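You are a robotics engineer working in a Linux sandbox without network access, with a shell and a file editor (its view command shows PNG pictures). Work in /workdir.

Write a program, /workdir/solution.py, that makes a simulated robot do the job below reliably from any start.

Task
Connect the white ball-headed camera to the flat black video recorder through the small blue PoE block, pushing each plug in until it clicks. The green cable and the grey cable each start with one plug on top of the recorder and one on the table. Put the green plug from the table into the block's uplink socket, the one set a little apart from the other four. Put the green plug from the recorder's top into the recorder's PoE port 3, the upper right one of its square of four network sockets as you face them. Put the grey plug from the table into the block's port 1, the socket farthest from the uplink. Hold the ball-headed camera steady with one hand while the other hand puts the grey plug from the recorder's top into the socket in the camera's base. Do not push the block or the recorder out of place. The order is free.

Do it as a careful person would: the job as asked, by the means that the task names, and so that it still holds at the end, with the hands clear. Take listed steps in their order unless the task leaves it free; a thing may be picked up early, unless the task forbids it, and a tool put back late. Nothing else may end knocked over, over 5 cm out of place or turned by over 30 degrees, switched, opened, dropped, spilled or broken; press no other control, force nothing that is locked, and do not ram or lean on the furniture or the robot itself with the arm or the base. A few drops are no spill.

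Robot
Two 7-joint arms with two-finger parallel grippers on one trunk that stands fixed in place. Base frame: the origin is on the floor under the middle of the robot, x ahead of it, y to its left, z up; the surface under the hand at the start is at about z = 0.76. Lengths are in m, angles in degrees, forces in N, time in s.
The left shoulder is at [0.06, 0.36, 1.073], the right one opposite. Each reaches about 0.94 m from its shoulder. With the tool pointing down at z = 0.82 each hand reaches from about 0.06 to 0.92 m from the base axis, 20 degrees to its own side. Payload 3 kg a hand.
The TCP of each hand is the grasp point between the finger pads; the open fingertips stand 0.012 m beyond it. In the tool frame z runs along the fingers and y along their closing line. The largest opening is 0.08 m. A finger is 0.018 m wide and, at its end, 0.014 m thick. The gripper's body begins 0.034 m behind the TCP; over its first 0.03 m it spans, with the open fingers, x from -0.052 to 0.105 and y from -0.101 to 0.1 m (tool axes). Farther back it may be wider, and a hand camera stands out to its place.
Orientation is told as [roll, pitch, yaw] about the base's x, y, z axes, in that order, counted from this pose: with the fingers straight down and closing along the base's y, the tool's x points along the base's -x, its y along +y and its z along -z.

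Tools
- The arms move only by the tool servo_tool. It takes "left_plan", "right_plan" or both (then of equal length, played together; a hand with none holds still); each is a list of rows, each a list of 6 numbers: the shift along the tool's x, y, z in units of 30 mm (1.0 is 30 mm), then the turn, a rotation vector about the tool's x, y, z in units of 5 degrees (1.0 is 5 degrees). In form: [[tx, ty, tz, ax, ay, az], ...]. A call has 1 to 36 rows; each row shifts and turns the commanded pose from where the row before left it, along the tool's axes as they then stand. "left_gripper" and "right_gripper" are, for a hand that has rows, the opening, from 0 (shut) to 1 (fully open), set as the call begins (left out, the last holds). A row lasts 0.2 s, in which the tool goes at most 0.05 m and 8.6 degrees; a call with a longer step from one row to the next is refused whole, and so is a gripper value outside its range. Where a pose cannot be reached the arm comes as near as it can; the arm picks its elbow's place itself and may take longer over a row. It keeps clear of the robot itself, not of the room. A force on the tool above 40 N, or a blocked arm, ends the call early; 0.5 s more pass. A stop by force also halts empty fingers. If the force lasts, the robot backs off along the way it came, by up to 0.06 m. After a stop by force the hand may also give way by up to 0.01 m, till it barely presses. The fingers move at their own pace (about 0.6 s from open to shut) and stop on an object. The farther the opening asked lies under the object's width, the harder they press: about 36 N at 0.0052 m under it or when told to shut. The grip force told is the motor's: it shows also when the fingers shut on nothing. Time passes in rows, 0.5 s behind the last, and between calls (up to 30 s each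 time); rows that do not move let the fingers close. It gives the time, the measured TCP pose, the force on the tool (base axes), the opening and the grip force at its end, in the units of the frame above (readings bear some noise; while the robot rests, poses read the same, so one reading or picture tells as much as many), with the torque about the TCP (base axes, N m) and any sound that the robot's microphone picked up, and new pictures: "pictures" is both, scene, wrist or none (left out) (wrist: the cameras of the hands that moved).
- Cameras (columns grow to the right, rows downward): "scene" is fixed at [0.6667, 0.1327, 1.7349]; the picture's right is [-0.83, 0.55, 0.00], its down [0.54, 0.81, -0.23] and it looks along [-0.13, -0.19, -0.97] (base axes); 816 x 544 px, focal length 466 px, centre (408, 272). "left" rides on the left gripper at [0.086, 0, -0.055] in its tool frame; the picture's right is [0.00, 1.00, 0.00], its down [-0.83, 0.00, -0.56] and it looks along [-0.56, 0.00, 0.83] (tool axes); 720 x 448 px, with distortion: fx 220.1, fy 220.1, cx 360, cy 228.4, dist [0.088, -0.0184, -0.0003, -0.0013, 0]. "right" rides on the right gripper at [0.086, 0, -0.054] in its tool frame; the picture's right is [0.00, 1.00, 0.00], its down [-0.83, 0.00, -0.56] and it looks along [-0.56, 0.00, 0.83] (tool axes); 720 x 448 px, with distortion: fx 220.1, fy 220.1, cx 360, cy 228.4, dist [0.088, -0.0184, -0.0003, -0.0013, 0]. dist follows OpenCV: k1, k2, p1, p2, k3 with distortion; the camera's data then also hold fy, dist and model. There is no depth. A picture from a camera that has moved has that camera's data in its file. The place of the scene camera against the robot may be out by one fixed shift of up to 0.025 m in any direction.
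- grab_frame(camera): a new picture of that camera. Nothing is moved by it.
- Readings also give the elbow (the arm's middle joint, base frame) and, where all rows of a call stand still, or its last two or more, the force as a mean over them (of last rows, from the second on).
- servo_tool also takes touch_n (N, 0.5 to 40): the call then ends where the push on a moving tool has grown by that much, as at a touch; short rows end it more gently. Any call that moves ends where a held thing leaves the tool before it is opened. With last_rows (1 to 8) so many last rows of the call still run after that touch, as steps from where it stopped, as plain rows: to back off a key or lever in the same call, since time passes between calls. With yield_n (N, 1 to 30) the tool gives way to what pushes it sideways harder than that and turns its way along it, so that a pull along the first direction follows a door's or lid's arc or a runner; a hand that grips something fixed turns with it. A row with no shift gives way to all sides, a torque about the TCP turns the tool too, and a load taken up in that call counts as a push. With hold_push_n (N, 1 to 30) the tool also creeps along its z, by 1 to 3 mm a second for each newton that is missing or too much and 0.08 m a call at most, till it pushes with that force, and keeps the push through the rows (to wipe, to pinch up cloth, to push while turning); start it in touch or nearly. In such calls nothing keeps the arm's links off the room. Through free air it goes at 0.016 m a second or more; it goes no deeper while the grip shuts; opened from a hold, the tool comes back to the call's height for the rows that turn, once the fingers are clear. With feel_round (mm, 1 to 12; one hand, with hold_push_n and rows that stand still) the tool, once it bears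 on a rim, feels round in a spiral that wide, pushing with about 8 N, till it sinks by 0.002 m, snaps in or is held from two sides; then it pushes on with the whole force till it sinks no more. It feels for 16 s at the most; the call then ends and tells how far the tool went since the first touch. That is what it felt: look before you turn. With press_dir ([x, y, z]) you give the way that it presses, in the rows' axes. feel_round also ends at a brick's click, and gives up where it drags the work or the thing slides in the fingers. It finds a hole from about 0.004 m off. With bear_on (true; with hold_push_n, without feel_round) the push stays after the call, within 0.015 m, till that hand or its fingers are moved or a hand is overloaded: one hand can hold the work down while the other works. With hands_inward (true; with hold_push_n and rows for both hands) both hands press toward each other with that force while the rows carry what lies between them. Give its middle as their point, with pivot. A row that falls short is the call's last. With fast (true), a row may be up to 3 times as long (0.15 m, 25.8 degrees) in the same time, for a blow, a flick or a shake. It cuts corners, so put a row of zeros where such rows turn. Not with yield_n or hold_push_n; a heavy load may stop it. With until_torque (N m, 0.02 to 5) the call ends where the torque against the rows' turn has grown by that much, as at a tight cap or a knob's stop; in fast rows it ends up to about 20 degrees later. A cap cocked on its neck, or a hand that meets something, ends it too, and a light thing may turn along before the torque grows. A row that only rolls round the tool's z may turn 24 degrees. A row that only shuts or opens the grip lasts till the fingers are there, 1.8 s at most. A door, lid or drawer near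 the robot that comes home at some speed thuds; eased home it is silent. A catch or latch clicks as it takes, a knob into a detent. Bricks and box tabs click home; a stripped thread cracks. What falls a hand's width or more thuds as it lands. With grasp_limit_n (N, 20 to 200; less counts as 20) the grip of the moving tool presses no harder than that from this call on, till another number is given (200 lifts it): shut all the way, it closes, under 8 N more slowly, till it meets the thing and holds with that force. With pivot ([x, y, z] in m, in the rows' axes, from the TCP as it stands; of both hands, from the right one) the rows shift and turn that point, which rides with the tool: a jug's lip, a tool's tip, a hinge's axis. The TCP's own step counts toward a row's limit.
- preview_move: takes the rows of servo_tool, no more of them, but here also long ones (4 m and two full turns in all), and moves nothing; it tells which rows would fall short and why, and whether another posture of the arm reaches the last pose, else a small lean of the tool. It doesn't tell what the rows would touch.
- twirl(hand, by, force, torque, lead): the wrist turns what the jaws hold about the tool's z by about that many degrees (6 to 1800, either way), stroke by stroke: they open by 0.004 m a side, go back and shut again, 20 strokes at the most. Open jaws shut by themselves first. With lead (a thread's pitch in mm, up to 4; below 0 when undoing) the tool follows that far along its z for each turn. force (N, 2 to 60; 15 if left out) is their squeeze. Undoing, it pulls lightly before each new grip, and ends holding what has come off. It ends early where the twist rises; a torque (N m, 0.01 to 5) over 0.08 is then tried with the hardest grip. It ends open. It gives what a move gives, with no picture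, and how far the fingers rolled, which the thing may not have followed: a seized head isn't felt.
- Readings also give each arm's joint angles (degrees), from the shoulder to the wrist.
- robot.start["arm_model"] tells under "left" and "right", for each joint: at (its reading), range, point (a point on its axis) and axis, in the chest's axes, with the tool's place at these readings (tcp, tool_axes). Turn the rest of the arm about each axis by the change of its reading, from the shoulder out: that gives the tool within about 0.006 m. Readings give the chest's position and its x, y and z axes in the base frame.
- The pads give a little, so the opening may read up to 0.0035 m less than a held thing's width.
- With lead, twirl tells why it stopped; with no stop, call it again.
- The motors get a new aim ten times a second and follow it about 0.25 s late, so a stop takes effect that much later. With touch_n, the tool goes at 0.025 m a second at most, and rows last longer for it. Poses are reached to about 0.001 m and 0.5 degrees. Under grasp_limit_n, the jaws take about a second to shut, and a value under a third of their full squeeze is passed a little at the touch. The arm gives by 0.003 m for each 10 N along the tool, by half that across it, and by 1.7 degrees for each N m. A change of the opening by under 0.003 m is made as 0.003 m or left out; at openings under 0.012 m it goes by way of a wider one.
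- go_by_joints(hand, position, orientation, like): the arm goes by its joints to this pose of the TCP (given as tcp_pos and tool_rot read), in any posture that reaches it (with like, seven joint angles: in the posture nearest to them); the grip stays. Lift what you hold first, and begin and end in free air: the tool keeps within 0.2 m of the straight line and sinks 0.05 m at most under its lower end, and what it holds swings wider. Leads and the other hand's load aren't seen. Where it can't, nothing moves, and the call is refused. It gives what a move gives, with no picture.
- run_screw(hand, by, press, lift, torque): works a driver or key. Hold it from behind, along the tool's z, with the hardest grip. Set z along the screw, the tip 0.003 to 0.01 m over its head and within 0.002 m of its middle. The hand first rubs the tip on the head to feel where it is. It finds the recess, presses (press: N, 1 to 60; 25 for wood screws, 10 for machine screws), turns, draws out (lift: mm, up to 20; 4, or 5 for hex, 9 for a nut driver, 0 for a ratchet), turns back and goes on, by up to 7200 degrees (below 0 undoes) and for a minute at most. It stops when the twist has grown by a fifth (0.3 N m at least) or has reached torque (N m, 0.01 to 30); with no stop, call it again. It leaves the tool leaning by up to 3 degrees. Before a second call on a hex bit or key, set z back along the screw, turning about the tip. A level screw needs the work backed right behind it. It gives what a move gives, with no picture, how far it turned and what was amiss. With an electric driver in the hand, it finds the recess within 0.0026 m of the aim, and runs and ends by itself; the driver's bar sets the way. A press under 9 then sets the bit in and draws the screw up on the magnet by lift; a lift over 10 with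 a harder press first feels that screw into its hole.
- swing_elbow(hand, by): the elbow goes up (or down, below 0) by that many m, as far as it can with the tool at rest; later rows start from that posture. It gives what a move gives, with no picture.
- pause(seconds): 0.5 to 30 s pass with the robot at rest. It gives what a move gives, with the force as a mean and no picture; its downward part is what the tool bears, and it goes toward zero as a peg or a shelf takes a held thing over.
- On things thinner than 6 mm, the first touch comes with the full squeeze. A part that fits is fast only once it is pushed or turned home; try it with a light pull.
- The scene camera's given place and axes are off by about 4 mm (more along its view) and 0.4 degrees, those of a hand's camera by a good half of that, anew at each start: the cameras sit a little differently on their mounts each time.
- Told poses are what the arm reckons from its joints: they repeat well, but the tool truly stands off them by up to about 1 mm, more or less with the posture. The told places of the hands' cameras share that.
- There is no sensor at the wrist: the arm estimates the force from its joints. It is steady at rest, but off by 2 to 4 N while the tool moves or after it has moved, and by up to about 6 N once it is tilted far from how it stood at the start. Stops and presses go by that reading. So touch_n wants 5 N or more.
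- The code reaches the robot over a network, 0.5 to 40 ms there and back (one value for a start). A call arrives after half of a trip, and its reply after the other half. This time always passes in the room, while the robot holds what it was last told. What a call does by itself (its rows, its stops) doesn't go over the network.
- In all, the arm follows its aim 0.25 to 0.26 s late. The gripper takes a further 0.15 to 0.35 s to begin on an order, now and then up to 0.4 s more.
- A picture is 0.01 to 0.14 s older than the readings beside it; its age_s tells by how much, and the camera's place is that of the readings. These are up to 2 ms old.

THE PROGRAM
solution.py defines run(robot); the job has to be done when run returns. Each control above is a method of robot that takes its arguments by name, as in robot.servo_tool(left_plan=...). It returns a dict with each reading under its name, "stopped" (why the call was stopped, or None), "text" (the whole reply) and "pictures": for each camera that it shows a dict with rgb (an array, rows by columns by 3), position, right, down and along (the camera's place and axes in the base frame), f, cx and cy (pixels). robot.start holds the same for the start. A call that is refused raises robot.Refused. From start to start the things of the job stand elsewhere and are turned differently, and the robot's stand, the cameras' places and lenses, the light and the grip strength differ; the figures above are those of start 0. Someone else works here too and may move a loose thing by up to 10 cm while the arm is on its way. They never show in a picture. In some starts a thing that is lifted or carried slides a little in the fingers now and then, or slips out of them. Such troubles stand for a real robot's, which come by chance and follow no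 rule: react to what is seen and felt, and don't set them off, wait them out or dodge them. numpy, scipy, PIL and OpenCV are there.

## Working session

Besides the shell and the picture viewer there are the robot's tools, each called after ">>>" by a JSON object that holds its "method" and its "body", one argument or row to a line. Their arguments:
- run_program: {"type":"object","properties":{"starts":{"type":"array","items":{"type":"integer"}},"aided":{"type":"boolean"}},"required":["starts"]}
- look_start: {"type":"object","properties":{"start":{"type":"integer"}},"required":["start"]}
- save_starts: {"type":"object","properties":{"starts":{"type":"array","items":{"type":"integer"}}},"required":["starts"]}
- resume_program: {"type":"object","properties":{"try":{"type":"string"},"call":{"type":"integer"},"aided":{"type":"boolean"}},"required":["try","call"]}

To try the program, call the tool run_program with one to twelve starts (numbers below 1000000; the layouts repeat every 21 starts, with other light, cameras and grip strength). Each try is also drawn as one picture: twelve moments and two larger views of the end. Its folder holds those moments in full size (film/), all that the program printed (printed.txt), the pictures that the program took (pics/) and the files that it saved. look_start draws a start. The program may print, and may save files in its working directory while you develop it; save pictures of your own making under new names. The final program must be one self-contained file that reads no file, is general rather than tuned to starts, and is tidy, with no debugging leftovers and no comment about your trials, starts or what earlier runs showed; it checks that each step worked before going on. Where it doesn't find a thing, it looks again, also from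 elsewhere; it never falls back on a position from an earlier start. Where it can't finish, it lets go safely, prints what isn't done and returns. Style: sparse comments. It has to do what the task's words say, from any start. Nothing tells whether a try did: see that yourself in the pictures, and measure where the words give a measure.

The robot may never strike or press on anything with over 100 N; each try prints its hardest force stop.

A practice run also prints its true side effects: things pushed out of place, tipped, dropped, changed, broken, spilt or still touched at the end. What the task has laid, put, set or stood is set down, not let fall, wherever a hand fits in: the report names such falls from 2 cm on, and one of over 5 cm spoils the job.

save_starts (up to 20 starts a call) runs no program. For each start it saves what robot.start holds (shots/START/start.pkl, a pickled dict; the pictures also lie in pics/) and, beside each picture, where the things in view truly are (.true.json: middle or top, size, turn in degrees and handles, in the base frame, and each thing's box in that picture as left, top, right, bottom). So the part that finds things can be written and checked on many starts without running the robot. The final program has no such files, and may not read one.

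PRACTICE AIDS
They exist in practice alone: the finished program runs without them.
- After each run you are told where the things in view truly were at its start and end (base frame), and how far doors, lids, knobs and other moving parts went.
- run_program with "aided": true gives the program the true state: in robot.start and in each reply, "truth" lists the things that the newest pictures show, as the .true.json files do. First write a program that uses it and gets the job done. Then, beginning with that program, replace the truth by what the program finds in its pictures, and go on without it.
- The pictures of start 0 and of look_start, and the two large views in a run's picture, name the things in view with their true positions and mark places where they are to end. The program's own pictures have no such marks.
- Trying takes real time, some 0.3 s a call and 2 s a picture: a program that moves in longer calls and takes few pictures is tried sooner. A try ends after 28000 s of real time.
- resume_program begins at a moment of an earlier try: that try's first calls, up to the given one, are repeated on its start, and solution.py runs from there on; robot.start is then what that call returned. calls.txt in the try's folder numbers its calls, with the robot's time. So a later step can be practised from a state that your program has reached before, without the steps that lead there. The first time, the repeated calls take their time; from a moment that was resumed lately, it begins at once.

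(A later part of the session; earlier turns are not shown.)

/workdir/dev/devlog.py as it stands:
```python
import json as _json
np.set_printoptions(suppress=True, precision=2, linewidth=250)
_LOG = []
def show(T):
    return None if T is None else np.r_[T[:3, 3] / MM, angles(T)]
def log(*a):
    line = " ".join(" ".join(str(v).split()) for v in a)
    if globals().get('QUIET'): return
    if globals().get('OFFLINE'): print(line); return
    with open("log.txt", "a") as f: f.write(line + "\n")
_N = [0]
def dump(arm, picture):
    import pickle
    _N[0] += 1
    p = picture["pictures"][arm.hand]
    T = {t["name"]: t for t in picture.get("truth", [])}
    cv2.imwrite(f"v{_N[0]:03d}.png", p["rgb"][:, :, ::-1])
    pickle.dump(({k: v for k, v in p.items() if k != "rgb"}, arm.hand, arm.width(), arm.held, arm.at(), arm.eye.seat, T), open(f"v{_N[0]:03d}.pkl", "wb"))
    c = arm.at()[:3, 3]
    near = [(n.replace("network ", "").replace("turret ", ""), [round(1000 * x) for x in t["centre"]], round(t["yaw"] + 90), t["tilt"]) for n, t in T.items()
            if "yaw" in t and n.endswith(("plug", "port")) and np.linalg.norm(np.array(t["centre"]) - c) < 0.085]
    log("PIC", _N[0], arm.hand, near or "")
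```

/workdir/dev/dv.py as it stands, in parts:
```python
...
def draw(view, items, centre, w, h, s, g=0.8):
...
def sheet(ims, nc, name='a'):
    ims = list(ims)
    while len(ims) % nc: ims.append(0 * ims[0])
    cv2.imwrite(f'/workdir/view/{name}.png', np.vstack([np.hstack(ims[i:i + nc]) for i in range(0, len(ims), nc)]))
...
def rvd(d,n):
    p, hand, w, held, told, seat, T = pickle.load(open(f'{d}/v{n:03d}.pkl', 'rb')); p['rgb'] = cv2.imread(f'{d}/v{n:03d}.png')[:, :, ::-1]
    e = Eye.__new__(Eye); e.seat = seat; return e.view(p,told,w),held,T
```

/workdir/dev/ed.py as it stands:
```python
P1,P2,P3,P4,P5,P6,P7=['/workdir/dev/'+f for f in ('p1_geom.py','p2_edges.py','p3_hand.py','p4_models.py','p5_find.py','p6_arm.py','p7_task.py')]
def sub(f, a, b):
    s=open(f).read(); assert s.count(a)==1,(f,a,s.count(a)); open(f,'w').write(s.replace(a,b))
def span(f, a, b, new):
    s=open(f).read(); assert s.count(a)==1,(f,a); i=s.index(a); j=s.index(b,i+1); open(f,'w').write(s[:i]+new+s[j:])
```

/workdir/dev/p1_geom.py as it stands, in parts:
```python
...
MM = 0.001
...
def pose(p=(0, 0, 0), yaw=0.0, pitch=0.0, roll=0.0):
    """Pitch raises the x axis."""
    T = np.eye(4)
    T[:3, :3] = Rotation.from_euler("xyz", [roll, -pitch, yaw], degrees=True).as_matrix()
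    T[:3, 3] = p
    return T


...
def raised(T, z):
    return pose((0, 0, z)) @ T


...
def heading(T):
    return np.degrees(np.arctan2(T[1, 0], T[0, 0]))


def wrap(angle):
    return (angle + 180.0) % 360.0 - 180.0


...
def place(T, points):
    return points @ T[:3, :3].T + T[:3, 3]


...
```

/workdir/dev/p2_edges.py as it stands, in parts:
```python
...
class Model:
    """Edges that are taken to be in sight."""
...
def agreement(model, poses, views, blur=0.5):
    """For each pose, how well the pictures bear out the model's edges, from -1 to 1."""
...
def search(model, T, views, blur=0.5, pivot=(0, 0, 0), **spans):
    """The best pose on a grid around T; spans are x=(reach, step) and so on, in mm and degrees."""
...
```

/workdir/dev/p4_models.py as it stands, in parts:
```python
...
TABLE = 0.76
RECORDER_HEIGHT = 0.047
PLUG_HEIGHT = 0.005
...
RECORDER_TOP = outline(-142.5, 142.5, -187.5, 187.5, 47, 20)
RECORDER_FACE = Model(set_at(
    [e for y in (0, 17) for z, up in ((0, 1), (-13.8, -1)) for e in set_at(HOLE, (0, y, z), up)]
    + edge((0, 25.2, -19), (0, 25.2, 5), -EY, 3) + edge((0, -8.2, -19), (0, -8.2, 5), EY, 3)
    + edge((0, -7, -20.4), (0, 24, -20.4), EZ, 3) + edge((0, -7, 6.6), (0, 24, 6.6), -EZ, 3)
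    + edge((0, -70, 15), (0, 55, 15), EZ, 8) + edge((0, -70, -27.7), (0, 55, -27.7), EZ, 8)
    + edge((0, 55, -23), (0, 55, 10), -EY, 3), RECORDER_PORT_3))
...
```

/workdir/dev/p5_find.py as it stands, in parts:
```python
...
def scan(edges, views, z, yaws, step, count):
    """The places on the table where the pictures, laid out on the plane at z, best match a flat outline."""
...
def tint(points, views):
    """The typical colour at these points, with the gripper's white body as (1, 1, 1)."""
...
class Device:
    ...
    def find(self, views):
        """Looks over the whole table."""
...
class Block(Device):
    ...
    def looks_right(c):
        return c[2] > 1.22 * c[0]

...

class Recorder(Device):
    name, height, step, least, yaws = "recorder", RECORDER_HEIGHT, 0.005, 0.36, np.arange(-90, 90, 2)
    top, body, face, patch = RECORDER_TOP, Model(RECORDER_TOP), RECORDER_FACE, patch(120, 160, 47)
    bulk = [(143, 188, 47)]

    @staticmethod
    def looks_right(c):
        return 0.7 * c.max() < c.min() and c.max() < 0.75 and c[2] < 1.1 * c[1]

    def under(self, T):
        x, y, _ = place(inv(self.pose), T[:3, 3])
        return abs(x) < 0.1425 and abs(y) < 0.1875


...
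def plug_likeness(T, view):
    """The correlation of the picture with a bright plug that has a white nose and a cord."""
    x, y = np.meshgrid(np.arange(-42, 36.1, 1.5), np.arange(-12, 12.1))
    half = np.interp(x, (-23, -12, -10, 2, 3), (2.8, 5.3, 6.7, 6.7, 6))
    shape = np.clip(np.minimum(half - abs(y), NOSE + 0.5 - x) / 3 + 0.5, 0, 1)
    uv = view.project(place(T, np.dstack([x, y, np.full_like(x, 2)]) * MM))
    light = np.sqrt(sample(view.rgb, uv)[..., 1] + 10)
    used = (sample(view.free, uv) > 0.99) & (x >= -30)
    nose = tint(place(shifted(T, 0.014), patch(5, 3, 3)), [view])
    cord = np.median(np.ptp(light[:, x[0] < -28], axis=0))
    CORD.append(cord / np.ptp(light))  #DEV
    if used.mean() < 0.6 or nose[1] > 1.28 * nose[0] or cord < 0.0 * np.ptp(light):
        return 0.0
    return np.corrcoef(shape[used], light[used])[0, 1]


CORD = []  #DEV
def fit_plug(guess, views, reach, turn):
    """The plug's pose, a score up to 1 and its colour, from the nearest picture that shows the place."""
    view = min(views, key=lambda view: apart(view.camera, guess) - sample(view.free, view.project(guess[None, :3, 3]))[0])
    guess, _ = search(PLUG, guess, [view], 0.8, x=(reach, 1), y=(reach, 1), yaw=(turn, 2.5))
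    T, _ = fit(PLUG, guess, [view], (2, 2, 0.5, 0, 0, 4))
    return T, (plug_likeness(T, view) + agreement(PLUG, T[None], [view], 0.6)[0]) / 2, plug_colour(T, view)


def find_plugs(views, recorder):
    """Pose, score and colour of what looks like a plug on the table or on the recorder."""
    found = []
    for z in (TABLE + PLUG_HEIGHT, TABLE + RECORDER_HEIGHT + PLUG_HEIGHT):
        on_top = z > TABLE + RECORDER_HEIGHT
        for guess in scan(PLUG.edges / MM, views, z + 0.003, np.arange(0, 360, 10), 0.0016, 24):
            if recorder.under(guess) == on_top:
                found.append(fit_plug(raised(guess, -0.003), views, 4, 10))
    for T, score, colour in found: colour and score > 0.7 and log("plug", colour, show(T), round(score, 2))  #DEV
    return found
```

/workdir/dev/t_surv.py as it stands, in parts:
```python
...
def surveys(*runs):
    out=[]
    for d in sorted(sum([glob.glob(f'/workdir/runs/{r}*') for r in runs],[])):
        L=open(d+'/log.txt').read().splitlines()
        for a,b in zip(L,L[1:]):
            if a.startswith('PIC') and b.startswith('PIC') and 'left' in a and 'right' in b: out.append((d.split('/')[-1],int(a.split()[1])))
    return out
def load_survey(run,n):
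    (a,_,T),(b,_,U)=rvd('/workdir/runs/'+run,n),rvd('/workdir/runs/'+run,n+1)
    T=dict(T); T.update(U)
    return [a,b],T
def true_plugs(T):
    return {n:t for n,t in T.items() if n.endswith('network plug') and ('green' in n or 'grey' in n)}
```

```bash
cd /workdir/dev; cat p2_edges.py p3_hand.py p4_models.py
```

```text
# ---------------------------------------------------------------- pictures and edge fitting

class View:
    """A picture with the pose of its camera (axes: right, down, along)."""

    def __init__(self, picture, camera=None):
        self.camera = self.told_camera(picture) if camera is None else camera
        self.rgb = np.asarray(picture["rgb"], np.float32)
        self.focal = np.array([picture["f"], picture.get("fy", picture["f"])])
        self.centre = np.array([picture["cx"], picture["cy"]])
        self.dist = np.asarray(picture.get("dist", np.zeros(5)), float)
        self.grey = cv2.GaussianBlur(self.rgb @ np.float32([0.3, 0.55, 0.15]), (0, 0), 0.6)
        self.free = np.ones(self.grey.shape, np.float32)
        self.slopes = {}

    @staticmethod
    def told_camera(picture):
        u, _, v = np.linalg.svd(np.array([picture[k] for k in ("right", "down", "along")], float).T)
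        camera = pose(picture["position"])
        camera[:3, :3] = u @ v
        return camera

    def project(self, points):
        q = (points - self.camera[:3, 3]) @ self.camera[:3, :3]
        depth = np.maximum(q[..., 2], 1e-3)
        x, y = q[..., 0] / depth, q[..., 1] / depth
        r = np.minimum(x * x + y * y, 4.0)
        k1, k2, p1, p2 = self.dist[:4]
        gain = 1 + r * (k1 + r * k2)
        u = x * gain + 2 * p1 * x * y + p2 * (r + 2 * x * x)
        v = y * gain + 2 * p2 * x * y + p1 * (r + 2 * y * y)
        return np.clip(np.stack([u, v], -1) * self.focal + self.centre, -5000, 5000)

    def cover(self, points):
        """Marks what lies behind the hull of these points as not seen."""
        hull = cv2.convexHull(np.round(self.project(points)).astype(np.int32))
        cv2.fillConvexPoly(self.free, hull, 0.0)

    def slope(self, blur):
        """The brightness gradient, squashed to a length below one."""
        if blur not in self.slopes:
            image = cv2.GaussianBlur(np.sqrt(self.grey + 10), (0, 0), blur)
            g = np.dstack([cv2.Sobel(image, -1, 1, 0), cv2.Sobel(image, -1, 0, 1)]) / 8
            self.slopes[blur] = g / (np.linalg.norm(g, axis=2, keepdims=True) + 0.25 / (0.5 + blur))
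        return self.slopes[blur]


def sample(image, uv, how=cv2.INTER_LINEAR):
    flat = uv.reshape(-1, 2).astype(np.float32)
    padded = np.zeros(((len(flat) // 1024 + 1) * 1024, 2), np.float32)
    padded[:len(flat)] = flat
    values = cv2.remap(image, padded.reshape(-1, 1024, 2), None, how)
    return values.reshape(len(padded), -1)[:len(flat)].reshape(uv.shape[:-1] + image.shape[2:])


def edge(a, b, bright, pieces=1):
    """Rows of (start, end, way to the brighter side) along a straight edge."""
    ends = np.linspace(np.array(a, float), np.array(b, float), pieces + 1)
    return [(p, q, np.array(bright, float)) for p, q in zip(ends, ends[1:])]


def mirrored(edges):
    return edges + [tuple(v * [1, -1, 1] for v in e) for e in edges]


def corners(low, high):
    return np.array(list(itertools.product(*zip(low, high))), float) * MM


class Model:
    """Edges that are taken to be in sight."""

    def __init__(self, edges):
        self.edges = np.array(edges) * MM
        self.size = len(edges)

    def seen(self, T, view):
        return self.edges


class Solid(Model):
    """A bright thing of which the outline counts: the creases that a line of sight passes by."""
    margin, depth = 0.3, 40.0

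    def holds(self, x, y, z):
        raise NotImplementedError

    def creases(self, eye):
        return self.edges / MM

    def seen(self, T, view):
        eye = place(inv(T), view.camera[:3, 3]) / MM
        edges = self.creases(eye)
        beside = edges[:, :2].mean(1) - self.margin * edges[:, 2]
        rays = (eye - beside) / np.linalg.norm(eye - beside, axis=1, keepdims=True)
        points = beside[:, None] + np.linspace(-self.depth, self.depth, 160)[:, None] * rays[:, None]
        return edges[~self.holds(*np.moveaxis(points, -1, 0)).any(1)] * MM


def in_picture(edges, T, view):
    """Middles, half spans and bright-side normals, in pixels, of edges at one pose or many."""
    R, p = T[..., :3, :3], T[..., None, :3, 3]
    middle = edges[:, :2].mean(1)
    a, b, c = (view.project(v @ np.swapaxes(R, -1, -2) + p) for v in (edges[:, 0], edges[:, 1], middle + edges[:, 2]))
    middle, half = (a + b) / 2, (b - a) / 2
    normal = half[..., ::-1] * [1, -1] / (np.linalg.norm(half, axis=-1, keepdims=True) + 1e-9)
    return middle, half, normal * np.sign(((c - middle) * normal).sum(-1, keepdims=True))


def agreement(model, poses, views, blur=0.5):
    """For each pose, how well the pictures bear out the model's edges, from -1 to 1."""
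    total, count = np.zeros(len(poses)), np.zeros(len(poses))
    for view in views:
        edges = model.seen(poses[len(poses) // 2], view)
        for i in range(0, len(poses), 4000):
            middle, half, normal = in_picture(edges, poses[i:i + 4000], view)
            for along in (-0.5, 0.5):
                uv = middle + along * half
                free = sample(view.free, uv)
                total[i:i + 4000] += (free * (sample(view.slope(blur), uv) * normal).sum(-1)).sum(-1)
                count[i:i + 4000] += free.sum(-1)
    return total / np.maximum(count, model.size * len(views))


def search(model, T, views, blur=0.5, pivot=(0, 0, 0), **spans):
    """The best pose on a grid around T; spans are x=(reach, step) and so on, in mm and degrees."""
    axes = []
    for name in ("x", "y", "z", "roll", "pitch", "yaw"):
        reach, step = spans.get(name, (0, 1))
        axes.append(np.arange(-round(reach / step), round(reach / step) + 1) * step)
    poses = T @ nudges(np.stack(np.meshgrid(*axes, indexing="ij"), -1).reshape(-1, 6), pivot)
    scores = agreement(model, poses, views, blur)
    return poses[scores.argmax()], scores.max()


def find_edges(edges, T, view, reach):
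    """Where each edge truly lies in the picture, with its normal and a weight."""
    middle, half, normal = in_picture(edges, T, view)
    steps = np.arange(-reach - 0.75, reach + 0.76, 0.25)
    uv = (middle[:, None, None] + np.linspace(-0.85, 0.85, 7)[:, None, None] * half[:, None, None]
          + steps[:, None] * normal[:, None, None])
    profile = sample(view.grey, uv, cv2.INTER_CUBIC).mean(1)
    slope, steps = profile[:, 4:] - profile[:, :-4], steps[2:-2]
    inner = slope[:, 1:-1]
    peaks = np.where((inner >= slope[:, :-2]) & (inner >= slope[:, 2:]), inner, 0)
    peaks = peaks * np.exp(-0.5 * (steps[1:-1] / reach) ** 2)
    k, rows = peaks.argmax(1) + 1, np.arange(len(edges))
    before, top, after = slope[rows, k - 1], slope[rows, k], slope[rows, k + 1]
    offset = steps[k] + 0.125 * np.clip((after - before) / np.maximum(2 * top - before - after, 1e-6), -1, 1)
    contrast = np.maximum(peaks.max(1), 0) / np.sqrt(np.maximum(profile[rows, k + 2], 0) + 20)
    length = 2 * np.linalg.norm(half, axis=1)
    free = sample(view.free, uv[:, ::3, len(steps) // 2 + 2]).min(1) > 0.99
    weight = contrast ** 2 / (contrast ** 2 + 0.5) * np.minimum(length / 6, 1) * free
    return middle + offset[:, None] * normal, normal, weight, free


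def fit(model, T, views, slack, pivot=(0, 0, 0), reaches=(2.5, 1.5, 1.25)):
    """Refines a pose. slack: how far it may be off T along each axis (mm, degrees).

    Gives the pose and the share of the visible edges that were found in place."""
    slack = np.maximum(np.array(slack, float), 1e-4)
    q = np.zeros(6)
    probes = np.vstack([np.zeros(6), 0.01 * np.eye(6)])
    for reach in reaches:
        now = T @ nudges(q, pivot)[0]
        sets = [(view, model.seen(now, view)) for view in views]
        found = [find_edges(edges, now, view, reach) for view, edges in sets]
        target, normal, weight, free = (np.concatenate(part) for part in zip(*found))
        for _ in range(4):
            poses = T @ nudges(q + probes, pivot)
            middle = np.concatenate([in_picture(edges, poses, view)[0] for view, edges in sets], 1)
            miss = ((middle - target) * normal).sum(-1)
            J = (miss[1:] - miss[0]).T / 0.01
            w = weight / (1 + (miss[0] / (0.3 * reach)) ** 2) / 0.25 ** 2
            q = q - np.linalg.solve(J.T @ (w[:, None] * J) + np.diag(slack ** -2), J.T @ (w * miss[0]) + q / slack ** 2)
    good = (np.abs(miss[0]) < 0.8) & (weight > 0.15)
    return T @ nudges(q, pivot)[0], good.sum() / max(free.sum(), model.size / 2)


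# ---------------------------------------------------------------- the hand cameras

def finger_model(width):
    h = width / MM / 2
    return Model(mirrored(
        edge((8.7, h + 9.73, -3), (8.7, h + 9.73, 9), EY, 3)
        + edge((8.7, h + 14.76, -3), (8.7, h + 14.76, 9), -EY, 2)
        + edge((8.7, h + 9.5, 10.45), (8.7, h + 13, 10.45), -EZ)
        + edge((-7, h + 8.5, -5.17), (7, h + 8.5, -5.17), EY - EZ, 3)
        + edge((9.5, h + 15.44, -5.5), (9.5, h + 24.91, -19.5), -EY, 3)
        + edge((10, h + 25.96, -22), (10, h + 25.96, -28), -EY)))


class Eye:
    """A hand camera, its seat on the hand measured from the open fingers in its own picture."""

    def __init__(self, picture, hand_pose, width):
        view, model = View(picture), finger_model(width)
        guess, _ = search(model, hand_pose, [view], 1.2, x=(7, 1.4), y=(7, 0.7), z=(7, 0.7))
        seen, _ = fit(model, guess, [view], (2.5, 2.5, 2.5, 0.3, 0.3, 0.3))
        self.seat = inv(seen) @ view.camera

    def view(self, picture, hand, width):
        view = View(picture, hand @ self.seat)
        view.hand = hand
        h = width / MM / 2
        for side in (1, -1):
            tip = corners((-9.5, h - 0.4, -7), (9.5, h + 16, 12.5)) * [1, side, 1]
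            arm = corners((-11, h + 8, -7), (11, h + 17, -5)) * [1, side, 1]
            root = corners((-13, h + 5, -36), (13, h + 28, -19)) * [1, side, 1]
            view.cover(place(hand, tip))
            view.cover(place(hand, np.vstack([arm, root])))
        view.cover(place(hand, corners((-50, -100, -36), (14, 100, -34))))
        return view


# ---------------------------------------------------------------- the things

TABLE = 0.76
RECORDER_HEIGHT = 0.047
PLUG_HEIGHT = 0.005


def outline(x0, x1, y0, y1, z, pieces):
    return (edge((x0, y0 + 3, z), (x0, y1 - 3, z), EX + EZ, pieces) + edge((x1, y0 + 3, z), (x1, y1 - 3, z), -EX, pieces)
            + edge((x0 + 3, y0, z), (x1 - 3, y0, z), EY, pieces) + edge((x0 + 3, y1, z), (x1 - 3, y1, z), -EY, pieces))


def ring(centre, radius, axis, lift=0.0, pieces=28):
    axis = axis / np.linalg.norm(axis)
    u = np.cross(axis, EY + 0.01 * EX)
    u /= np.linalg.norm(u)
    turn = np.linspace(0, 2 * np.pi, pieces + 1)[:, None]
    out = np.cos(turn) * u + np.sin(turn) * np.cross(axis, u)
    points = np.array(centre) + radius * out
    return [(points[i], points[i + 1], lift * axis - (out[i] + out[i + 1]) / 2) for i in range(pieces)]


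def hole(half, top, bottom):
    return (mirrored(edge((0, half, bottom + 0.8), (0, half, 1.5), EY))
            + edge((0, -2.5, top), (0, 2.5, top), EZ) + edge((0, -5, bottom), (0, 5, bottom), -EZ, 2))


def rim(half, top, bottom):
    return (mirrored(edge((0, half, -5), (0, half, 5), -EY, 2))
            + edge((0, -6.5, top), (0, 6.5, top), -EZ, 2) + edge((0, -6.5, bottom), (0, 6.5, bottom), EZ, 2))


def set_at(edges, where, up=1):
    flip = np.array([1, 1, up])
    return [(a * flip + where, b * flip + where, bright * flip) for a, b, bright in edges]


class TurretShape(Solid):
    BASE, BASE_TOP, BALL, BALL_HEIGHT, MOUTH, HOUSING = 48.5, 22.8, 36.5, 51.5, -62.8, 14.1
    margin, depth = 1.2, 110.0

    def __init__(self):
        x, y, z = self.MOUTH, self.HOUSING, self.BASE_TOP
        super().__init__(ring((0, 0, z), self.BASE, EZ, -1) + ring((0, 0, 0), self.BASE, EZ, 1) + mirrored(
            edge((x, y, z), (-47, y, z), -EY - EZ, 2) + edge((x, y, 0), (-47, y, 0), EZ - EY, 2)
            + edge((x, y, 1), (x, y, z - 1), EX - EY, 3)
            + edge((x, 0, z), (x, y - 1, z), EX - EZ, 2) + edge((x, 0, 0), (x, y - 1, 0), EX + EZ, 2)))
        self.size = 48

    def holds(self, x, y, z):
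        base = (np.hypot(x, y) < self.BASE) | (x > self.MOUTH) & (x < 0) & (abs(y) < self.HOUSING)
        ball = x ** 2 + y ** 2 + (z - self.BALL_HEIGHT) ** 2 < self.BALL ** 2
        lens = (x + 18) ** 2 + y ** 2 + (z - self.BALL_HEIGHT - 6) ** 2 < 27 ** 2
        return base & (z > 0) & (z < self.BASE_TOP) | ball | lens


class TurretBody(TurretShape):
    """The outline of base and ball, and the rim of the dark lens barrel."""
    CENTRE, AXIS = TurretShape.BALL_HEIGHT * EZ, np.array([-0.955, 0, 0.297])

    def creases(self, eye):
        way = eye - self.CENTRE
        near = self.BALL ** 2 / (way @ way)
        ball = ring(self.CENTRE + near * way, self.BALL * np.sqrt(1 - near), way, 0, 20)
        return np.concatenate([self.edges / MM, ball])

    def seen(self, T, view):
        way = place(inv(T), view.camera[:3, 3]) / MM - self.CENTRE
        way /= np.linalg.norm(way)
        lip, root = (np.array(ring(self.CENTRE + d * self.AXIS, 21.3, self.AXIS, 0, 16)) * [[1], [1], [-1]] for d in (36, 29.6))
        lip = lip[(lip[:, 2] @ way < 0) & (self.AXIS @ way > 0.2)]
        root = root[(root[:, 2] @ way > 0) & ((root[:, 0] - self.CENTRE) @ way > 0.25 * self.BALL)]
        return np.concatenate([super().seen(T, view), lip * MM, root * MM])


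class TurretFront(TurretShape):
    """The base's outline together with the socket."""

    def __init__(self):
        super().__init__()
        x, y, z = self.MOUTH, self.HOUSING, self.BASE_TOP
        self.marks = np.array(set_at(HOLE, TURRET_SOCKET) * 2 + edge((x, 1 - y, z), (x, y - 1, z), EZ, 4)) * MM

    def seen(self, T, view):
        return np.concatenate([super().seen(T, view), self.marks])


class PlugFront(Solid):
    """The nose, the latch, the boot's front edge and its label's rim, as they show between the fingers."""

    def __init__(self):
        def top(x, y):
            return x, y, self.latch(x)
        super().__init__(mirrored(
            edge((10, 5.8, 2.7), (22, 5.8, 2.7), -EY - EZ) + edge((22.5, 3.7, 2.7), (22.5, 5.4, 2.7), -EX - EZ)
            + edge(top(22.5, 0), top(22.5, 2.7), -EX - EZ) * 2 + edge(top(13, 3.05), top(22, 3.05), -EY - EZ)
            + edge((22.5, 3.05, 3), top(22.5, 3.05), -EX - EY)
            + edge(top(4.5, 0), top(4.5, 1.4), EX - EZ) * 2 + edge(top(12.5, 2), top(12.5, 3), EX - EZ)
            + edge((12.5, 3.05, 4), top(12.5, 3.05), EX - EY) + edge((4.5, 1.6, 6), top(4.5, 1.6), EX - EY)))
        self.label = np.array(edge((-6.5, -3.4, 4.95), (-6.5, 3.4, 4.95), EX + EZ, 2)
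                              + edge((-8.5, -3.4, 4.7), (-8.5, 3.4, 4.7), -EX - EZ, 2)) * MM
        self.boot = np.array(edge((1, -5.5, 4.65), (1, 5.5, 4.65), EX + EZ, 2)) * MM
        self.size = 10

    def seen(self, T, view):
        x, _, z = place(inv(T), view.camera[:3, 3])
        mirrors = z < -0.29 * x
        return np.concatenate([super().seen(T, view), self.label] + ([] if mirrors else [self.boot]))

    @staticmethod
    def latch(x):
        return 4.3 + 0.16 * (22.5 - x)

    def holds(self, x, y, z):
        y = abs(y)
        latch = (z < self.latch(x)) & ((x > 12.5) & (y < 3.05) | (x > 4.5) & (y < 1.6))
        return (x > -11) & (x < 22.5) & (z > -5) & ((x < 2) & (y < 6.7) & (z < 5) | (y < 5.8) & (z < 2.7) | latch)


HOLE = hole(6.2, 5.55, -4.8)
MOUTH = Model(mirrored(edge((0, 6.2, -1), (0, 6.2, 2), EY) + edge((0, 0, 5.55), (0, 2.5, 5.55), EZ)
                       + edge((0, 3.9, 2.8), (0, 5.7, 2.8), EZ) + edge((0, 3.3, 3.2), (0, 3.3, 5.1), EY)))
NOSE = 22.5
PLUG = Model(mirrored(
    edge((6, 5.8, 2.7), (21, 5.8, 2.7), -EY, 3) + edge((-9, 6.75, 3.5), (1, 6.75, 3.5), -EY, 2)
    + edge((-12, 5.5, 1), (-22, 3.9, 0), -EY, 2) + edge((-24, 2.75, 0), (-30, 2.75, 0), -EY)
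    + edge((NOSE, 3.7, 2.7), (NOSE, 5.4, 2.7), -EX - EZ) + edge((NOSE, 0, 4.3), (NOSE, 2.6, 4.3), -EX - EZ)))
PLUG_FRONT = PlugFront()
PLUG_BOXES = (((-30, -6.5, -5), (4, 6.5, 5.5)), ((0, -6.3, -4), (NOSE, 6.3, 3.3)),
              ((4, -3.6, 0), (NOSE, 3.6, 5)), ((4, -2.2, 0), (6, 2.2, 7.8)))

UPLINK, BLOCK_PORT_1 = (-40, -43, 14.4), (-40, 47, 14.4)
BLOCK_TOP = outline(-40, 39, -63, 63, 30, 8)
BLOCK_FACE = Model(edge((-40, -60, 30), (-40, 60, 30), EZ, 8) + [
    e for y in (-43, -13, 7, 27, 47) for e in set_at(rim(8.15, 6.85, -6.85) + HOLE, (-40, y, 14.4))])

RECORDER_PORT_3 = (-143, 129, 31.2)
RECORDER_TOP = outline(-142.5, 142.5, -187.5, 187.5, 47, 20)
RECORDER_FACE = Model(set_at(
    [e for y in (0, 17) for z, up in ((0, 1), (-13.8, -1)) for e in set_at(HOLE, (0, y, z), up)]
    + edge((0, 25.2, -19), (0, 25.2, 5), -EY, 3) + edge((0, -8.2, -19), (0, -8.2, 5), EY, 3)
    + edge((0, -7, -20.4), (0, 24, -20.4), EZ, 3) + edge((0, -7, 6.6), (0, 24, 6.6), -EZ, 3)
    + edge((0, -70, 15), (0, 55, 15), EZ, 8) + edge((0, -70, -27.7), (0, 55, -27.7), EZ, 8)
    + edge((0, 55, -23), (0, 55, 10), -EY, 3), RECORDER_PORT_3))

TURRET_SOCKET = (TurretShape.MOUTH, 0, 10.5)
```

```bash
cd /workdir/dev; cat t_c.py; echo ------; cat t_b.py; echo ------; cat dv.py; echo -----; cat build.py; echo ----; cat t_surv.py; ls ../runs | tail -50
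```

```text
exec(open('/workdir/dev/t_surv.py').read())
def one(a):
    views,TT=load_survey(*a); tp=true_plugs(TT); out=[]
    rec=Recorder(); rec.find(views); CORD.clear()
    F=find_plugs(views,rec)
    for (T,s,c),cord in zip(F,CORD):
        m=[n for n,t in tp.items() if np.linalg.norm((t['centre']-T[:3,3])[:2])<0.025]
        loose=m and abs(tp[m[0]]['centre'][2]-T[2,3])<0.005 and abs(wrap(tp[m[0]]['yaw']+90-heading(T)))<30 and np.linalg.norm(tp[m[0]]['centre']-T[:3,3])<0.012
        if c and s>0.5 and (loose or not m): out.append((a,m[0] if m else None,c,show(T)[[0,1,2,3]],[s,cord]))
    miss=[(a,n,t['centre'],t['tilt']) for n,t in tp.items() if (abs(t['centre'][2]-.765)<.0045 or abs(t['centre'][2]-.812)<.006) and not any(o[1]==n and o[2]==n.split()[1] for o in out)]
    return out,miss
def close(a):
    d,n,p=a; v,held,TT=rvd(d,n); CORD.clear()
    T,s,c=fit_plug(pose(np.array(p[:3])*MM,p[3]),[v],12,25)
    return d[-12:],n,min([np.linalg.norm(T[:3,3]-t['centre']) for k,t in true_plugs(TT).items()]+[1])<0.008 or not true_plugs(TT) and s>0.8,c,s,CORD[0]
if __name__=='__main__':
    S=surveys('017','018','019','020')[1::2]; jobs=[]
    for d in sorted(glob.glob('/workdir/runs/01[6789]_*')+glob.glob('/workdir/runs/020_*')):
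        L=open(d+'/log.txt').read().splitlines()
        for a,b in zip(L,L[1:]):
            if b.startswith('pick'): jobs.append((d,int(a.split()[1]),[float(x) for x in re.search(r'\[([^\]]*)\]',b).group(1).split()]))
    with mp.Pool(2) as p: R=p.map(one,S); C=p.map(close,jobs)
    pickle.dump(R,open('/tmp/surv.pkl','wb'))
    print('close true',np.percentile([c[4:] for c in C if c[2]],[0,2,10,50],axis=0).T)
    for c in C:
        if not c[2]: print(c[:4],np.array(c[4:]))
------
import pickle,numpy as np
np.set_printoptions(suppress=True, precision=2, linewidth=200)
R=pickle.load(open('/tmp/surv.pkl','rb')); O=sum([r[0] for r in R],[]); M=sum([r[1] for r in R],[])
for c in ('green','grey'):
    F=np.array([o[4] for o in O if o[1] and o[2]==c]); print('true',c,len(F),np.percentile(F,[0,3,10,50],axis=0).T.tolist().__repr__()[:0],np.percentile(F,[0,3,10,50],axis=0).T)
print('missed',M[:8])
seen=set()
for o in sorted([o for o in O if not o[1]],key=lambda o:-o[4][0]):
    key=(tuple((o[3][:2]/40).round()))
    if key not in seen and len(seen)<16: seen.add(key); print('F',o[0],o[2],o[3].round(),np.array(o[4]))
------
import pickle, json, glob, sys, time
import re
for _f in sorted(glob.glob('/workdir/dev/p[0-9]_*.py')): exec(compile(open(_f).read(), _f, 'exec'))
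def toolpose(l, h):
    T = np.eye(4); T[:3, 3] = l[h + '_tcp_pos']; T[:3, :3] = Rotation.from_euler('xyz', l[h + '_tool_rot'], degrees=True).as_matrix() @ DOWN
    return T
def load(f):
    r, l = pickle.load(open('/workdir/runs/' + f + '.pkl', 'rb'))
    h = list(r['pictures'])[0]
    return r['pictures'][h], h, l, {t['name']: t for t in r.get('truth', [])}
def start(s):
    d = pickle.load(open(f'/workdir/shots/{s}/start.pkl', 'rb'))
    T = {}
    for c in ['scene', 'left', 'right']:
        for t in json.load(open(f'/workdir/shots/{s}/pics/000_{c}.true.json'))['things']: T[t['name']] = t
    return d, T
def tpose(t): return pose(t['centre'], t['yaw'] + 90)
def draw(view, items, centre, w, h, s, g=0.8):
    x, y = int(centre[0] - w / 2), int(centre[1] - h / 2)
    M = np.array([[s, 0, -s * x], [0, s, -s * y]], float)
    im = cv2.warpAffine((255 * (view.rgb[:, :, ::-1] / 255.) ** g).astype(np.uint8), M, (int(w * s), int(h * s)), flags=cv2.INTER_CUBIC)
    for model, T, col in items:
        m, hf, n = in_picture(model.seen(T, view), T, view)
        for a, b in zip(m - hf, m + hf):
            cv2.line(im, tuple(np.round((a - [x, y]) * s * 16).astype(int)), tuple(np.round((b - [x, y]) * s * 16).astype(int)), col, 1, cv2.LINE_AA, 4)
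    return np.ascontiguousarray(im[::-1, ::-1])
def sheet(ims, nc, name='a'):
    ims = list(ims)
    while len(ims) % nc: ims.append(0 * ims[0])
    cv2.imwrite(f'/workdir/view/{name}.png', np.vstack([np.hstack(ims[i:i + nc]) for i in range(0, len(ims), nc)]))
def rect(v, T, w, h, res=1e-4, g=0.7, grid=0.005):
    U, V = np.meshgrid((np.arange(round(w / res)) * res - w / 2), (h / 2 - np.arange(round(h / res)) * res))
    uv = v.project(place(T, np.dstack([U, V, 0 * U])))
    im = np.clip(sample(v.rgb, uv, cv2.INTER_CUBIC)[:, :, ::-1], 0, 255)
    im = (255 * (im / 255.) ** g).astype(np.uint8)
    if grid:
        for k in range(-40, 41):
            for j in range(-40, 41):
                cv2.circle(im, (int(round((k * grid + w / 2) / res)), int(round((h / 2 - j * grid) / res))), 1 if k and j else 2, (0, 0, 255) if k and j else (0, 255, 255), -1)
    return im
np.set_printoptions(suppress=True, precision=2, linewidth=200)
_eyes = {}
def eye(s, h):
    if (s, h) not in _eyes:
        d, _ = start(s); _eyes[s, h] = Eye(d['pictures'][h], toolpose(d, h), d[h + '_width'])
    return _eyes[s, h]
def cv(f):
    """calibrated view, last reading, truth"""
    p, h, l, t = load(f)
    s = int(re.search(r'start(\d+)', f).group(1))
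    d, _ = start(s); told = inv(toolpose(d, h)) @ View.told_camera(d['pictures'][h])
    return eye(s, h).view(p, View.told_camera(p) @ inv(told), l[h + '_width']), l, t
FACE=np.eye(4); FACE[:3,:3]=np.array([[0,0,-1],[-1,0,0],[0,1,0]],float)
def bundle(make, par, free, sets, slack, its=4, reach=1.5, quiet=False):
    """sets: list of [T, views]; tunes the named parameters."""
    from scipy.optimize import least_squares
    Ts = [s[0] for s in sets]
    for it in range(its):
        m = make(par); obs = []; Q = []
        for i, (T, views) in enumerate(sets):
            F, sc = fit(m, Ts[i], views, slack); Ts[i] = F
            D = inv(T) @ F; Q.append(np.r_[D[:3, 3] / MM, angles(D), sc])
            for v in views:
                e = m.seen(F, v); idx = [int(np.argmin(np.abs(m.edges - k).sum((1, 2)))) for k in e]
                tg, n, wt, fr = find_edges(e, F, v, reach)
                obs.append((i, idx, tg, n, wt, v))
        q0 = np.array(Q)[:, [0, 1, 2, 5, 4, 3]]; sl = np.maximum(np.array(slack, float), 1e-3)
        def f(x, full=False):
            p = dict(par); p.update(zip(free, x[:len(free)])); mm = make(p); out = []
            q = x[len(free):].reshape(-1, 6); P = [sets[i][0] @ nudges(q[i])[0] for i in range(len(sets))]
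            R = np.full((len(obs), len(mm.edges)), np.nan); W = R.copy()
            for j, (i, idx, tg, n, wt, v) in enumerate(obs):
                r = ((in_picture(mm.edges[idx], P[i], v)[0] - tg) * n).sum(1); out.append(r * np.sqrt(wt) / .25)
                R[j, idx] = np.where(wt > .1, r, np.nan); W[j, idx] = wt
            if full: return R, W
            return np.concatenate(out + [(q / sl).ravel(), (x[:len(free)] - [par[k] for k in free]) / 3])
        r = least_squares(f, np.r_[[par[k] for k in free], q0.ravel()], loss='cauchy', f_scale=1.5, max_nfev=8)
        par = dict(par); par.update({k: round(float(x), 2) for k, x in zip(free, r.x)})
        print({k: par[k] for k in free})
    R, W = f(r.x, True)
    import warnings; warnings.simplefilter('ignore')
    if not quiet: print(np.array(Q)); print('med', np.nanmedian(R, 0), '\nmad', np.nanmedian(np.abs(R), 0), '\nw', np.nanmean(W, 0))
    return par, Ts
OFFLINE = True
exec(open('/workdir/dev/devlog.py').read())
def rv(run, n):
    """view n of a dev run: view, held, truth"""
    d = sorted(glob.glob(f'/workdir/runs/{run}*'))[0]
    p, hand, w, held, told, seat, T = pickle.load(open(f'{d}/v{n:03d}.pkl', 'rb'))
    p['rgb'] = cv2.imread(f'{d}/v{n:03d}.png')[:, :, ::-1]
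    e = Eye.__new__(Eye); e.seat = seat
    return e.view(p, View.told_camera(p) @ inv(told) if run < '012' else told, w), held, T
def rvd(d,n):
    p, hand, w, held, told, seat, T = pickle.load(open(f'{d}/v{n:03d}.pkl', 'rb')); p['rgb'] = cv2.imread(f'{d}/v{n:03d}.png')[:, :, ::-1]
    e = Eye.__new__(Eye); e.seat = seat; return e.view(p,told,w),held,T
-----
import glob, sys
parts = [open(f).read() for f in sorted(glob.glob('/workdir/dev/p[0-9]_*.py'))]
if 'final' in sys.argv:
    text = ''.join(l for l in ''.join(parts).splitlines(True) if not l.rstrip().endswith('#DEV'))
else:
    extra = [open('/workdir/dev/' + a).read() for a in sys.argv[1:]]
    text = parts[0] + open('/workdir/dev/devlog.py').read() + ''.join(parts[1:]) + '\n\n'.join([''] + extra)
compile(text, 'solution.py', 'exec')
open('/workdir/solution.py', 'w').write(text)
print(len(text.splitlines()), 'lines')
----
exec(open('/workdir/dev/dv.py').read())
QUIET=True
import multiprocessing as mp, os
cv2.setNumThreads(1)
def surveys(*runs):
    out=[]
    for d in sorted(sum([glob.glob(f'/workdir/runs/{r}*') for r in runs],[])):
        L=open(d+'/log.txt').read().splitlines()
        for a,b in zip(L,L[1:]):
            if a.startswith('PIC') and b.startswith('PIC') and 'left' in a and 'right' in b: out.append((d.split('/')[-1],int(a.split()[1])))
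    return out
def load_survey(run,n):
    (a,_,T),(b,_,U)=rvd('/workdir/runs/'+run,n),rvd('/workdir/runs/'+run,n+1)
    T=dict(T); T.update(U)
    return [a,b],T
def true_plugs(T):
    return {n:t for n,t in T.items() if n.endswith('network plug') and ('green' in n or 'grey' in n)}
010_start14
011_start14
012_start0
012_start14
012_start17
012_start8
013_start0
013_start14
013_start17
013_start9
014_start0
014_start14
014_start17
014_start4
014_start8
014_start9
015_start4
016_start21
016_start22
016_start23
016_start24
016_start25
016_start26
016_start27
016_start28
016_start29
016_start31
017_start33
017_start34
017_start37
017_start43
017_start44
017_start46
017_start49
017_start50
018_start3
018_start5
018_start6
019_start1
019_start10
019_start14
019_start2
019_start4
019_start8
020_start1
020_start10
020_start12
020_start15
020_start8
020_start9
```

```bash
cd /workdir/dev; cat > t_c.py <<'EOF'
exec(open('/workdir/dev/t_surv.py').read())
def logged_recorder(run):
    P=[[float(x) for x in re.search(r'\[([^\]]*)\]',l).group(1).split()] for l in open('/workdir/runs/'+run+'/log.txt') if l.startswith('find recorder [')]
    p=np.median(P,0); return pose(p[:3]*MM,p[3])
def one(a):
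    views,TT=load_survey(*a); tp=true_plugs(TT); out=[]
    rec=Recorder(); ok=rec.find(views); CORD.clear()
    if not ok: rec.pose=logged_recorder(a[0])
    F=find_plugs(views,rec)
    for (T,s,c),cord in zip(F,CORD):
        m=[n for n,t in tp.items() if np.linalg.norm((t['centre']-T[:3,3])[:2])<0.025]
        loose=m and abs(tp[m[0]]['centre'][2]-T[2,3])<0.005 and abs(wrap(tp[m[0]]['yaw']+90-heading(T)))<30 and np.linalg.norm(tp[m[0]]['centre']-T[:3,3])<0.012
        if c and s>0.5 and (loose or not m): out.append((a,m[0] if m else None,c,show(T)[[0,1,2,3]],[s,cord]))
    miss=[(a,n,t['centre'],t['tilt']) for n,t in tp.items() if (abs(t['centre'][2]-.765)<.0045 or abs(t['centre'][2]-.812)<.006) and not any(o[1]==n and o[2]==n.split()[1] for o in out)]
    return out,miss,(a,ok,views[0].hand[:3,3])
def close(a):
    d,n,p=a; v,held,TT=rvd(d,n); CORD.clear()
    T,s,c=fit_plug(pose(np.array(p[:3])*MM,p[3]),[v],12,25)
    return d[-12:],n,min([np.linalg.norm(T[:3,3]-t['centre']) for k,t in true_plugs(TT).items()]+[1])<0.008 or not true_plugs(TT) and s>0.8,c,s,CORD[0]
if __name__=='__main__':
    S=surveys('017','018','019','020')[1::2]; jobs=[]
    for d in sorted(glob.glob('/workdir/runs/01[6789]_*')+glob.glob('/workdir/runs/020_*')):
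        L=open(d+'/log.txt').read().splitlines()
        for a,b in zip(L,L[1:]):
            if b.startswith('pick'): jobs.append((d,int(a.split()[1]),[float(x) for x in re.search(r'\[([^\]]*)\]',b).group(1).split()]))
    with mp.Pool(2) as p: R=p.map(one,S); C=p.map(close,jobs)
    pickle.dump(R,open('/tmp/surv.pkl','wb'))
    print('recorder not found',[r[2] for r in R if not r[2][1]], len(R))
    print('close true',np.percentile([c[4:] for c in C if c[2]],[0,2,10,50],axis=0).T)
    for c in C:
        if not c[2]: print(c[:4],np.array(c[4:]))
EOF
time python3 t_c.py 2>&1 | cut -c1-900; python3 t_b.py | cut -c1-900
```

```text
recorder not found [(('017_start33', 33), False, array([0.62, 0.21, 1.  ])), (('017_start33', 45), False, array([0.62, 0.21, 1.  ]))] 127
close true [[0.55 0.69 0.81 0.9 ]
 [0.47 0.5  0.56 0.75]]
('/016_start25', 26, False, 'grey') [0.43 0.81]
('/016_start25', 39, False, 'grey') [0.43 0.82]
('/020_start12', 13, False, 'grey') [0.62 0.05]
('/020_start15', 59, False, 'green') [0.65 0.58]
('s/020_start8', 50, False, 'grey') [0.5  0.74]
('s/020_start8', 53, False, 'grey') [0.58 0.68]
true green 135  [[0.62 0.65 0.82 0.87]
 [0.52 0.55 0.6  0.67]]
true grey 134  [[0.79 0.8  0.85 0.9 ]
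 [0.7  0.75 0.83 0.92]]
missed [(('020_start15', 37), 'first grey network plug', [0.692, 0.038, 0.768], 79), (('020_start15', 69), 'first grey network plug', [0.692, 0.038, 0.768], 79), (('020_start8', 45), 'first grey network plug', [0.704, -0.246, 0.817], 72), (('020_start8', 51), 'first grey network plug', [0.704, -0.246, 0.817], 72), (('020_start8', 56), 'first grey network plug', [0.704, -0.246, 0.817], 72), (('020_start8', 60), 'first grey network plug', [0.704, -0.246, 0.817], 72)]
F ('017_start37', 21) grey [797.  35. 765. -50.] [0.8  0.94]
F ('019_start4', 96) grey [595. 533. 765. -83.] [0.78 0.14]
F ('020_start9', 26) grey [833. -51. 765.  43.] [0.78 0.85]
F ('019_start4', 59) grey [835. 303. 765.   9.] [0.76 0.95]
F ('020_start15', 37) grey [ 752. -591.  765.  180.] [0.75 0.19]
F ('019_start4', 46) grey [ 821. -611.  765.   -2.] [0.74 0.69]
F ('020_start15', 33) grey [ 739. -550.  765.  -88.] [0.74 0.76]
F ('017_start34', 1) grey [ 773. -513.  765.   -4.] [0.73 0.8 ]
F ('019_start2', 17) grey [ 688. -551.  765.  -87.] [0.73 0.85]
F ('019_start10', 72) grey [498. 582. 765. -83.] [0.73 0.1 ]
F ('020_start9', 43) grey [547. 530. 765. -82.] [0.73 0.14]
F ('019_start14', 66) grey [ 723. -616.  765.   -5.] [0.73 0.83]
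F ('019_start4', 80) grey [1086.  581.  765.  -94.] [0.73 0.6 ]
F ('019_start4', 88) grey [ 800. -611.  765. -174.] [0.73 0.06]
F ('019_start14', 66) grey [498. 532. 765. -83.] [0.72 0.15]
F ('019_start1', 76) green [ 675. -395.  765.   18.] [0.72 0.7 ]
real	4m18.478s
user	7m59.931s
sys	0m24.164s
```

```bash
cd /workdir/dev; sed -i 's/cord < 0.0 \* np.ptp(light)/cord < 0.3 * np.ptp(light)/; /CORD/d' p5_find.py; sed -n '/^def plug_likeness/,/^def find_plugs/p' p5_find.py; cat > t_a.py <<'EOF'
exec(open('/workdir/dev/t_surv.py').read())
QUIET=False
for n in (1,33,45):
    views,TT=load_survey('017_start33',n)
    rec=Recorder(); t=[v for k,v in TT.items() if 'recorder' in k][0]
    T=pose((*t['centre'][:2],TABLE),t['yaw']+90)
    print(t['centre'],t['yaw'],agreement(rec.body,T[None],views,1.0), tint(place(T,rec.patch),views))
    G=scan(rec.top, views, TABLE + rec.height, rec.yaws, rec.step, 8)
    for g in G: print(show(g), tint(place(raised(g,-rec.height), rec.patch), views), rec.looks_right(tint(place(raised(g,-rec.height), rec.patch), views)))
    print(rec.find(views), rec.pose is not None and show(rec.pose))
    if n==33: sheet([draw(v,[(rec.body,T,(0,255,0))],(360,224),720,448,1.2) for v in views],1)
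EOF
python3 t_a.py
```

```text
def plug_likeness(T, view):
    """The correlation of the picture with a bright plug that has a white nose and a cord."""
    x, y = np.meshgrid(np.arange(-42, 36.1, 1.5), np.arange(-12, 12.1))
    half = np.interp(x, (-23, -12, -10, 2, 3), (2.8, 5.3, 6.7, 6.7, 6))
    shape = np.clip(np.minimum(half - abs(y), NOSE + 0.5 - x) / 3 + 0.5, 0, 1)
    uv = view.project(place(T, np.dstack([x, y, np.full_like(x, 2)]) * MM))
    light = np.sqrt(sample(view.rgb, uv)[..., 1] + 10)
    used = (sample(view.free, uv) > 0.99) & (x >= -30)
    nose = tint(place(shifted(T, 0.014), patch(5, 3, 3)), [view])
    cord = np.median(np.ptp(light[:, x[0] < -28], axis=0))
    if used.mean() < 0.6 or nose[1] > 1.28 * nose[0] or cord < 0.3 * np.ptp(light):
        return 0.0
    return np.corrcoef(shape[used], light[used])[0, 1]


def fit_plug(guess, views, reach, turn):
    """The plug's pose, a score up to 1 and its colour, from the nearest picture that shows the place."""
    view = min(views, key=lambda view: apart(view.camera, guess) - sample(view.free, view.project(guess[None, :3, 3]))[0])
    guess, _ = search(PLUG, guess, [view], 0.8, x=(reach, 1), y=(reach, 1), yaw=(turn, 2.5))
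    T, _ = fit(PLUG, guess, [view], (2, 2, 0.5, 0, 0, 4))
    return T, (plug_likeness(T, view) + agreement(PLUG, T[None], [view], 0.6)[0]) / 2, plug_colour(T, view)


def find_plugs(views, recorder):Traceback (most recent call last):
  File "/workdir/dev/t_a.py", line 1, in <module>
    exec(open('/workdir/dev/t_surv.py').read())
    ~~~~^^^^^^^^^^^^^^^^^^^^^^^^^^^^^^^^^^^^^^^
  File "<string>", line 1, in <module>
  File "<string>", line 3, in <module>
  File "/workdir/dev/p5_find.py", line 179
    for guess in scan(PLUG.edges / MM, views, z + 0.003, np.arange(0, 360, 10), 0.0016, 24):
IndentationError: unexpected indent
```

```bash
cd /workdir/dev; python3 - <<'EOF'
exec(open('/workdir/dev/ed.py').read())
sub(P5,'''class Recorder(Device):
''','''class Recorder(Device):
    name, height, step, least, yaws = "recorder", RECORDER_HEIGHT, 0.005, 0.36, np.arange(-90, 90, 2)
    top, body, face, patch = RECORDER_TOP, Model(RECORDER_TOP), RECORDER_FACE, patch(120, 160, 47)
''')
sub(P5,'''    found = []
''','''    found = []
    for z in (TABLE + PLUG_HEIGHT, TABLE + RECORDER_HEIGHT + PLUG_HEIGHT):
        on_top = z > TABLE + RECORDER_HEIGHT
''')
EOF
wc -l p5_find.py; sed -n '/^class Recorder/,/^class Turret/p;/^def find_plugs/,$p' p5_find.py; mkdir -p bak; cp p*.py bak/; python3 t_a.py
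```

```text
188 p5_find.py
class Recorder(Device):
    name, height, step, least, yaws = "recorder", RECORDER_HEIGHT, 0.005, 0.36, np.arange(-90, 90, 2)
    top, body, face, patch = RECORDER_TOP, Model(RECORDER_TOP), RECORDER_FACE, patch(120, 160, 47)
    bulk = [(143, 188, 47)]

    @staticmethod
    def looks_right(c):
        return 0.7 * c.max() < c.min() and c.max() < 0.75 and c[2] < 1.1 * c[1]

    def under(self, T):
        x, y, _ = place(inv(self.pose), T[:3, 3])
        return abs(x) < 0.1425 and abs(y) < 0.1875


class Turret(Device):
def find_plugs(views, recorder):
    """Pose, score and colour of what looks like a plug on the table or on the recorder."""
    found = []
    for z in (TABLE + PLUG_HEIGHT, TABLE + RECORDER_HEIGHT + PLUG_HEIGHT):
        on_top = z > TABLE + RECORDER_HEIGHT
        for guess in scan(PLUG.edges / MM, views, z + 0.003, np.arange(0, 360, 10), 0.0016, 24):
            if recorder.under(guess) == on_top:
                found.append(fit_plug(raised(guess, -0.003), views, 4, 10))
    for T, score, colour in found: colour and score > 0.7 and log("plug", colour, show(T), round(score, 2))  #DEV
    return found
Traceback (most recent call last):
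  File "/workdir/dev/t_a.py", line 6, in <module>
    T=pose((*t['centre'][:2],TABLE),t['yaw']+90)
                                    ~^^^^^^^
KeyError: 'yaw'
```

```bash
cd /workdir/dev; cat > t_a.py <<'EOF'
exec(open('/workdir/dev/t_surv.py').read())
QUIET=False
for n in (1,33,45):
    views,TT=load_survey('017_start33',n)
    rec=Recorder()
    if n==1: rec.find(views); T=rec.pose; rec=Recorder()
    print(n,show(T),agreement(rec.body,T[None],views,1.0), tint(place(T,rec.patch),views))
    G=scan(rec.top, views, TABLE + rec.height, rec.yaws, rec.step, 8)
    for g in G[:3]: print('  ',show(g), tint(place(raised(g,-rec.height), rec.patch), views), rec.looks_right(tint(place(raised(g,-rec.height), rec.patch), views)))
    print(rec.find(views), rec.pose is not None and show(rec.pose))
    if n==33: sheet([draw(v,[(rec.body,T,(0,255,0))],(360,224),720,448,1.0) for v in views],2)
EOF
python3 t_a.py
```

```text
find recorder [ 908.38 -272.66 758.86 34.83 0. -0. ] 0.5
1 [ 908.38 -272.66  758.86   34.83    0.     -0.  ] [0.5] [0.43 0.41 0.37]
   [855. -90. 807.  -4.  -0.   0.] [0.43 0.41 0.37] True
   [ 910. -270.  807.   34.   -0.    0.] [0.42 0.41 0.35] True
   [730.  95. 807.   4.  -0.   0.] [0.26 0.23 0.16] False
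find recorder [ 908.38 -272.66 758.86 34.83 0. -0. ] 0.5
True [ 908.38 -272.66  758.86   34.83    0.     -0.  ]
33 [ 908.38 -272.66  758.86   34.83    0.     -0.  ] [0.5] [0.44 0.41 0.37]
   [850. -90. 807.  -4.  -0.   0.] [0.41 0.4  0.36] True
   [ 790. -270.  807.  -72.   -0.    0.] [0.42 0.4  0.35] True
   [825. 135. 807.  -8.  -0.   0.] [0.28 0.24 0.18] False
find recorder None 0.36
False False
45 [ 908.38 -272.66  758.86   34.83    0.     -0.  ] [0.5] [0.44 0.42 0.38]
   [850. -90. 807.  -4.  -0.   0.] [0.42 0.4  0.36] True
   [ 790. -270.  807.  -72.   -0.    0.] [0.41 0.39 0.35] True
   [795. 230. 807.  88.  -0.   0.] [0.29 0.25 0.18] False
find recorder None 0.36
False False
```

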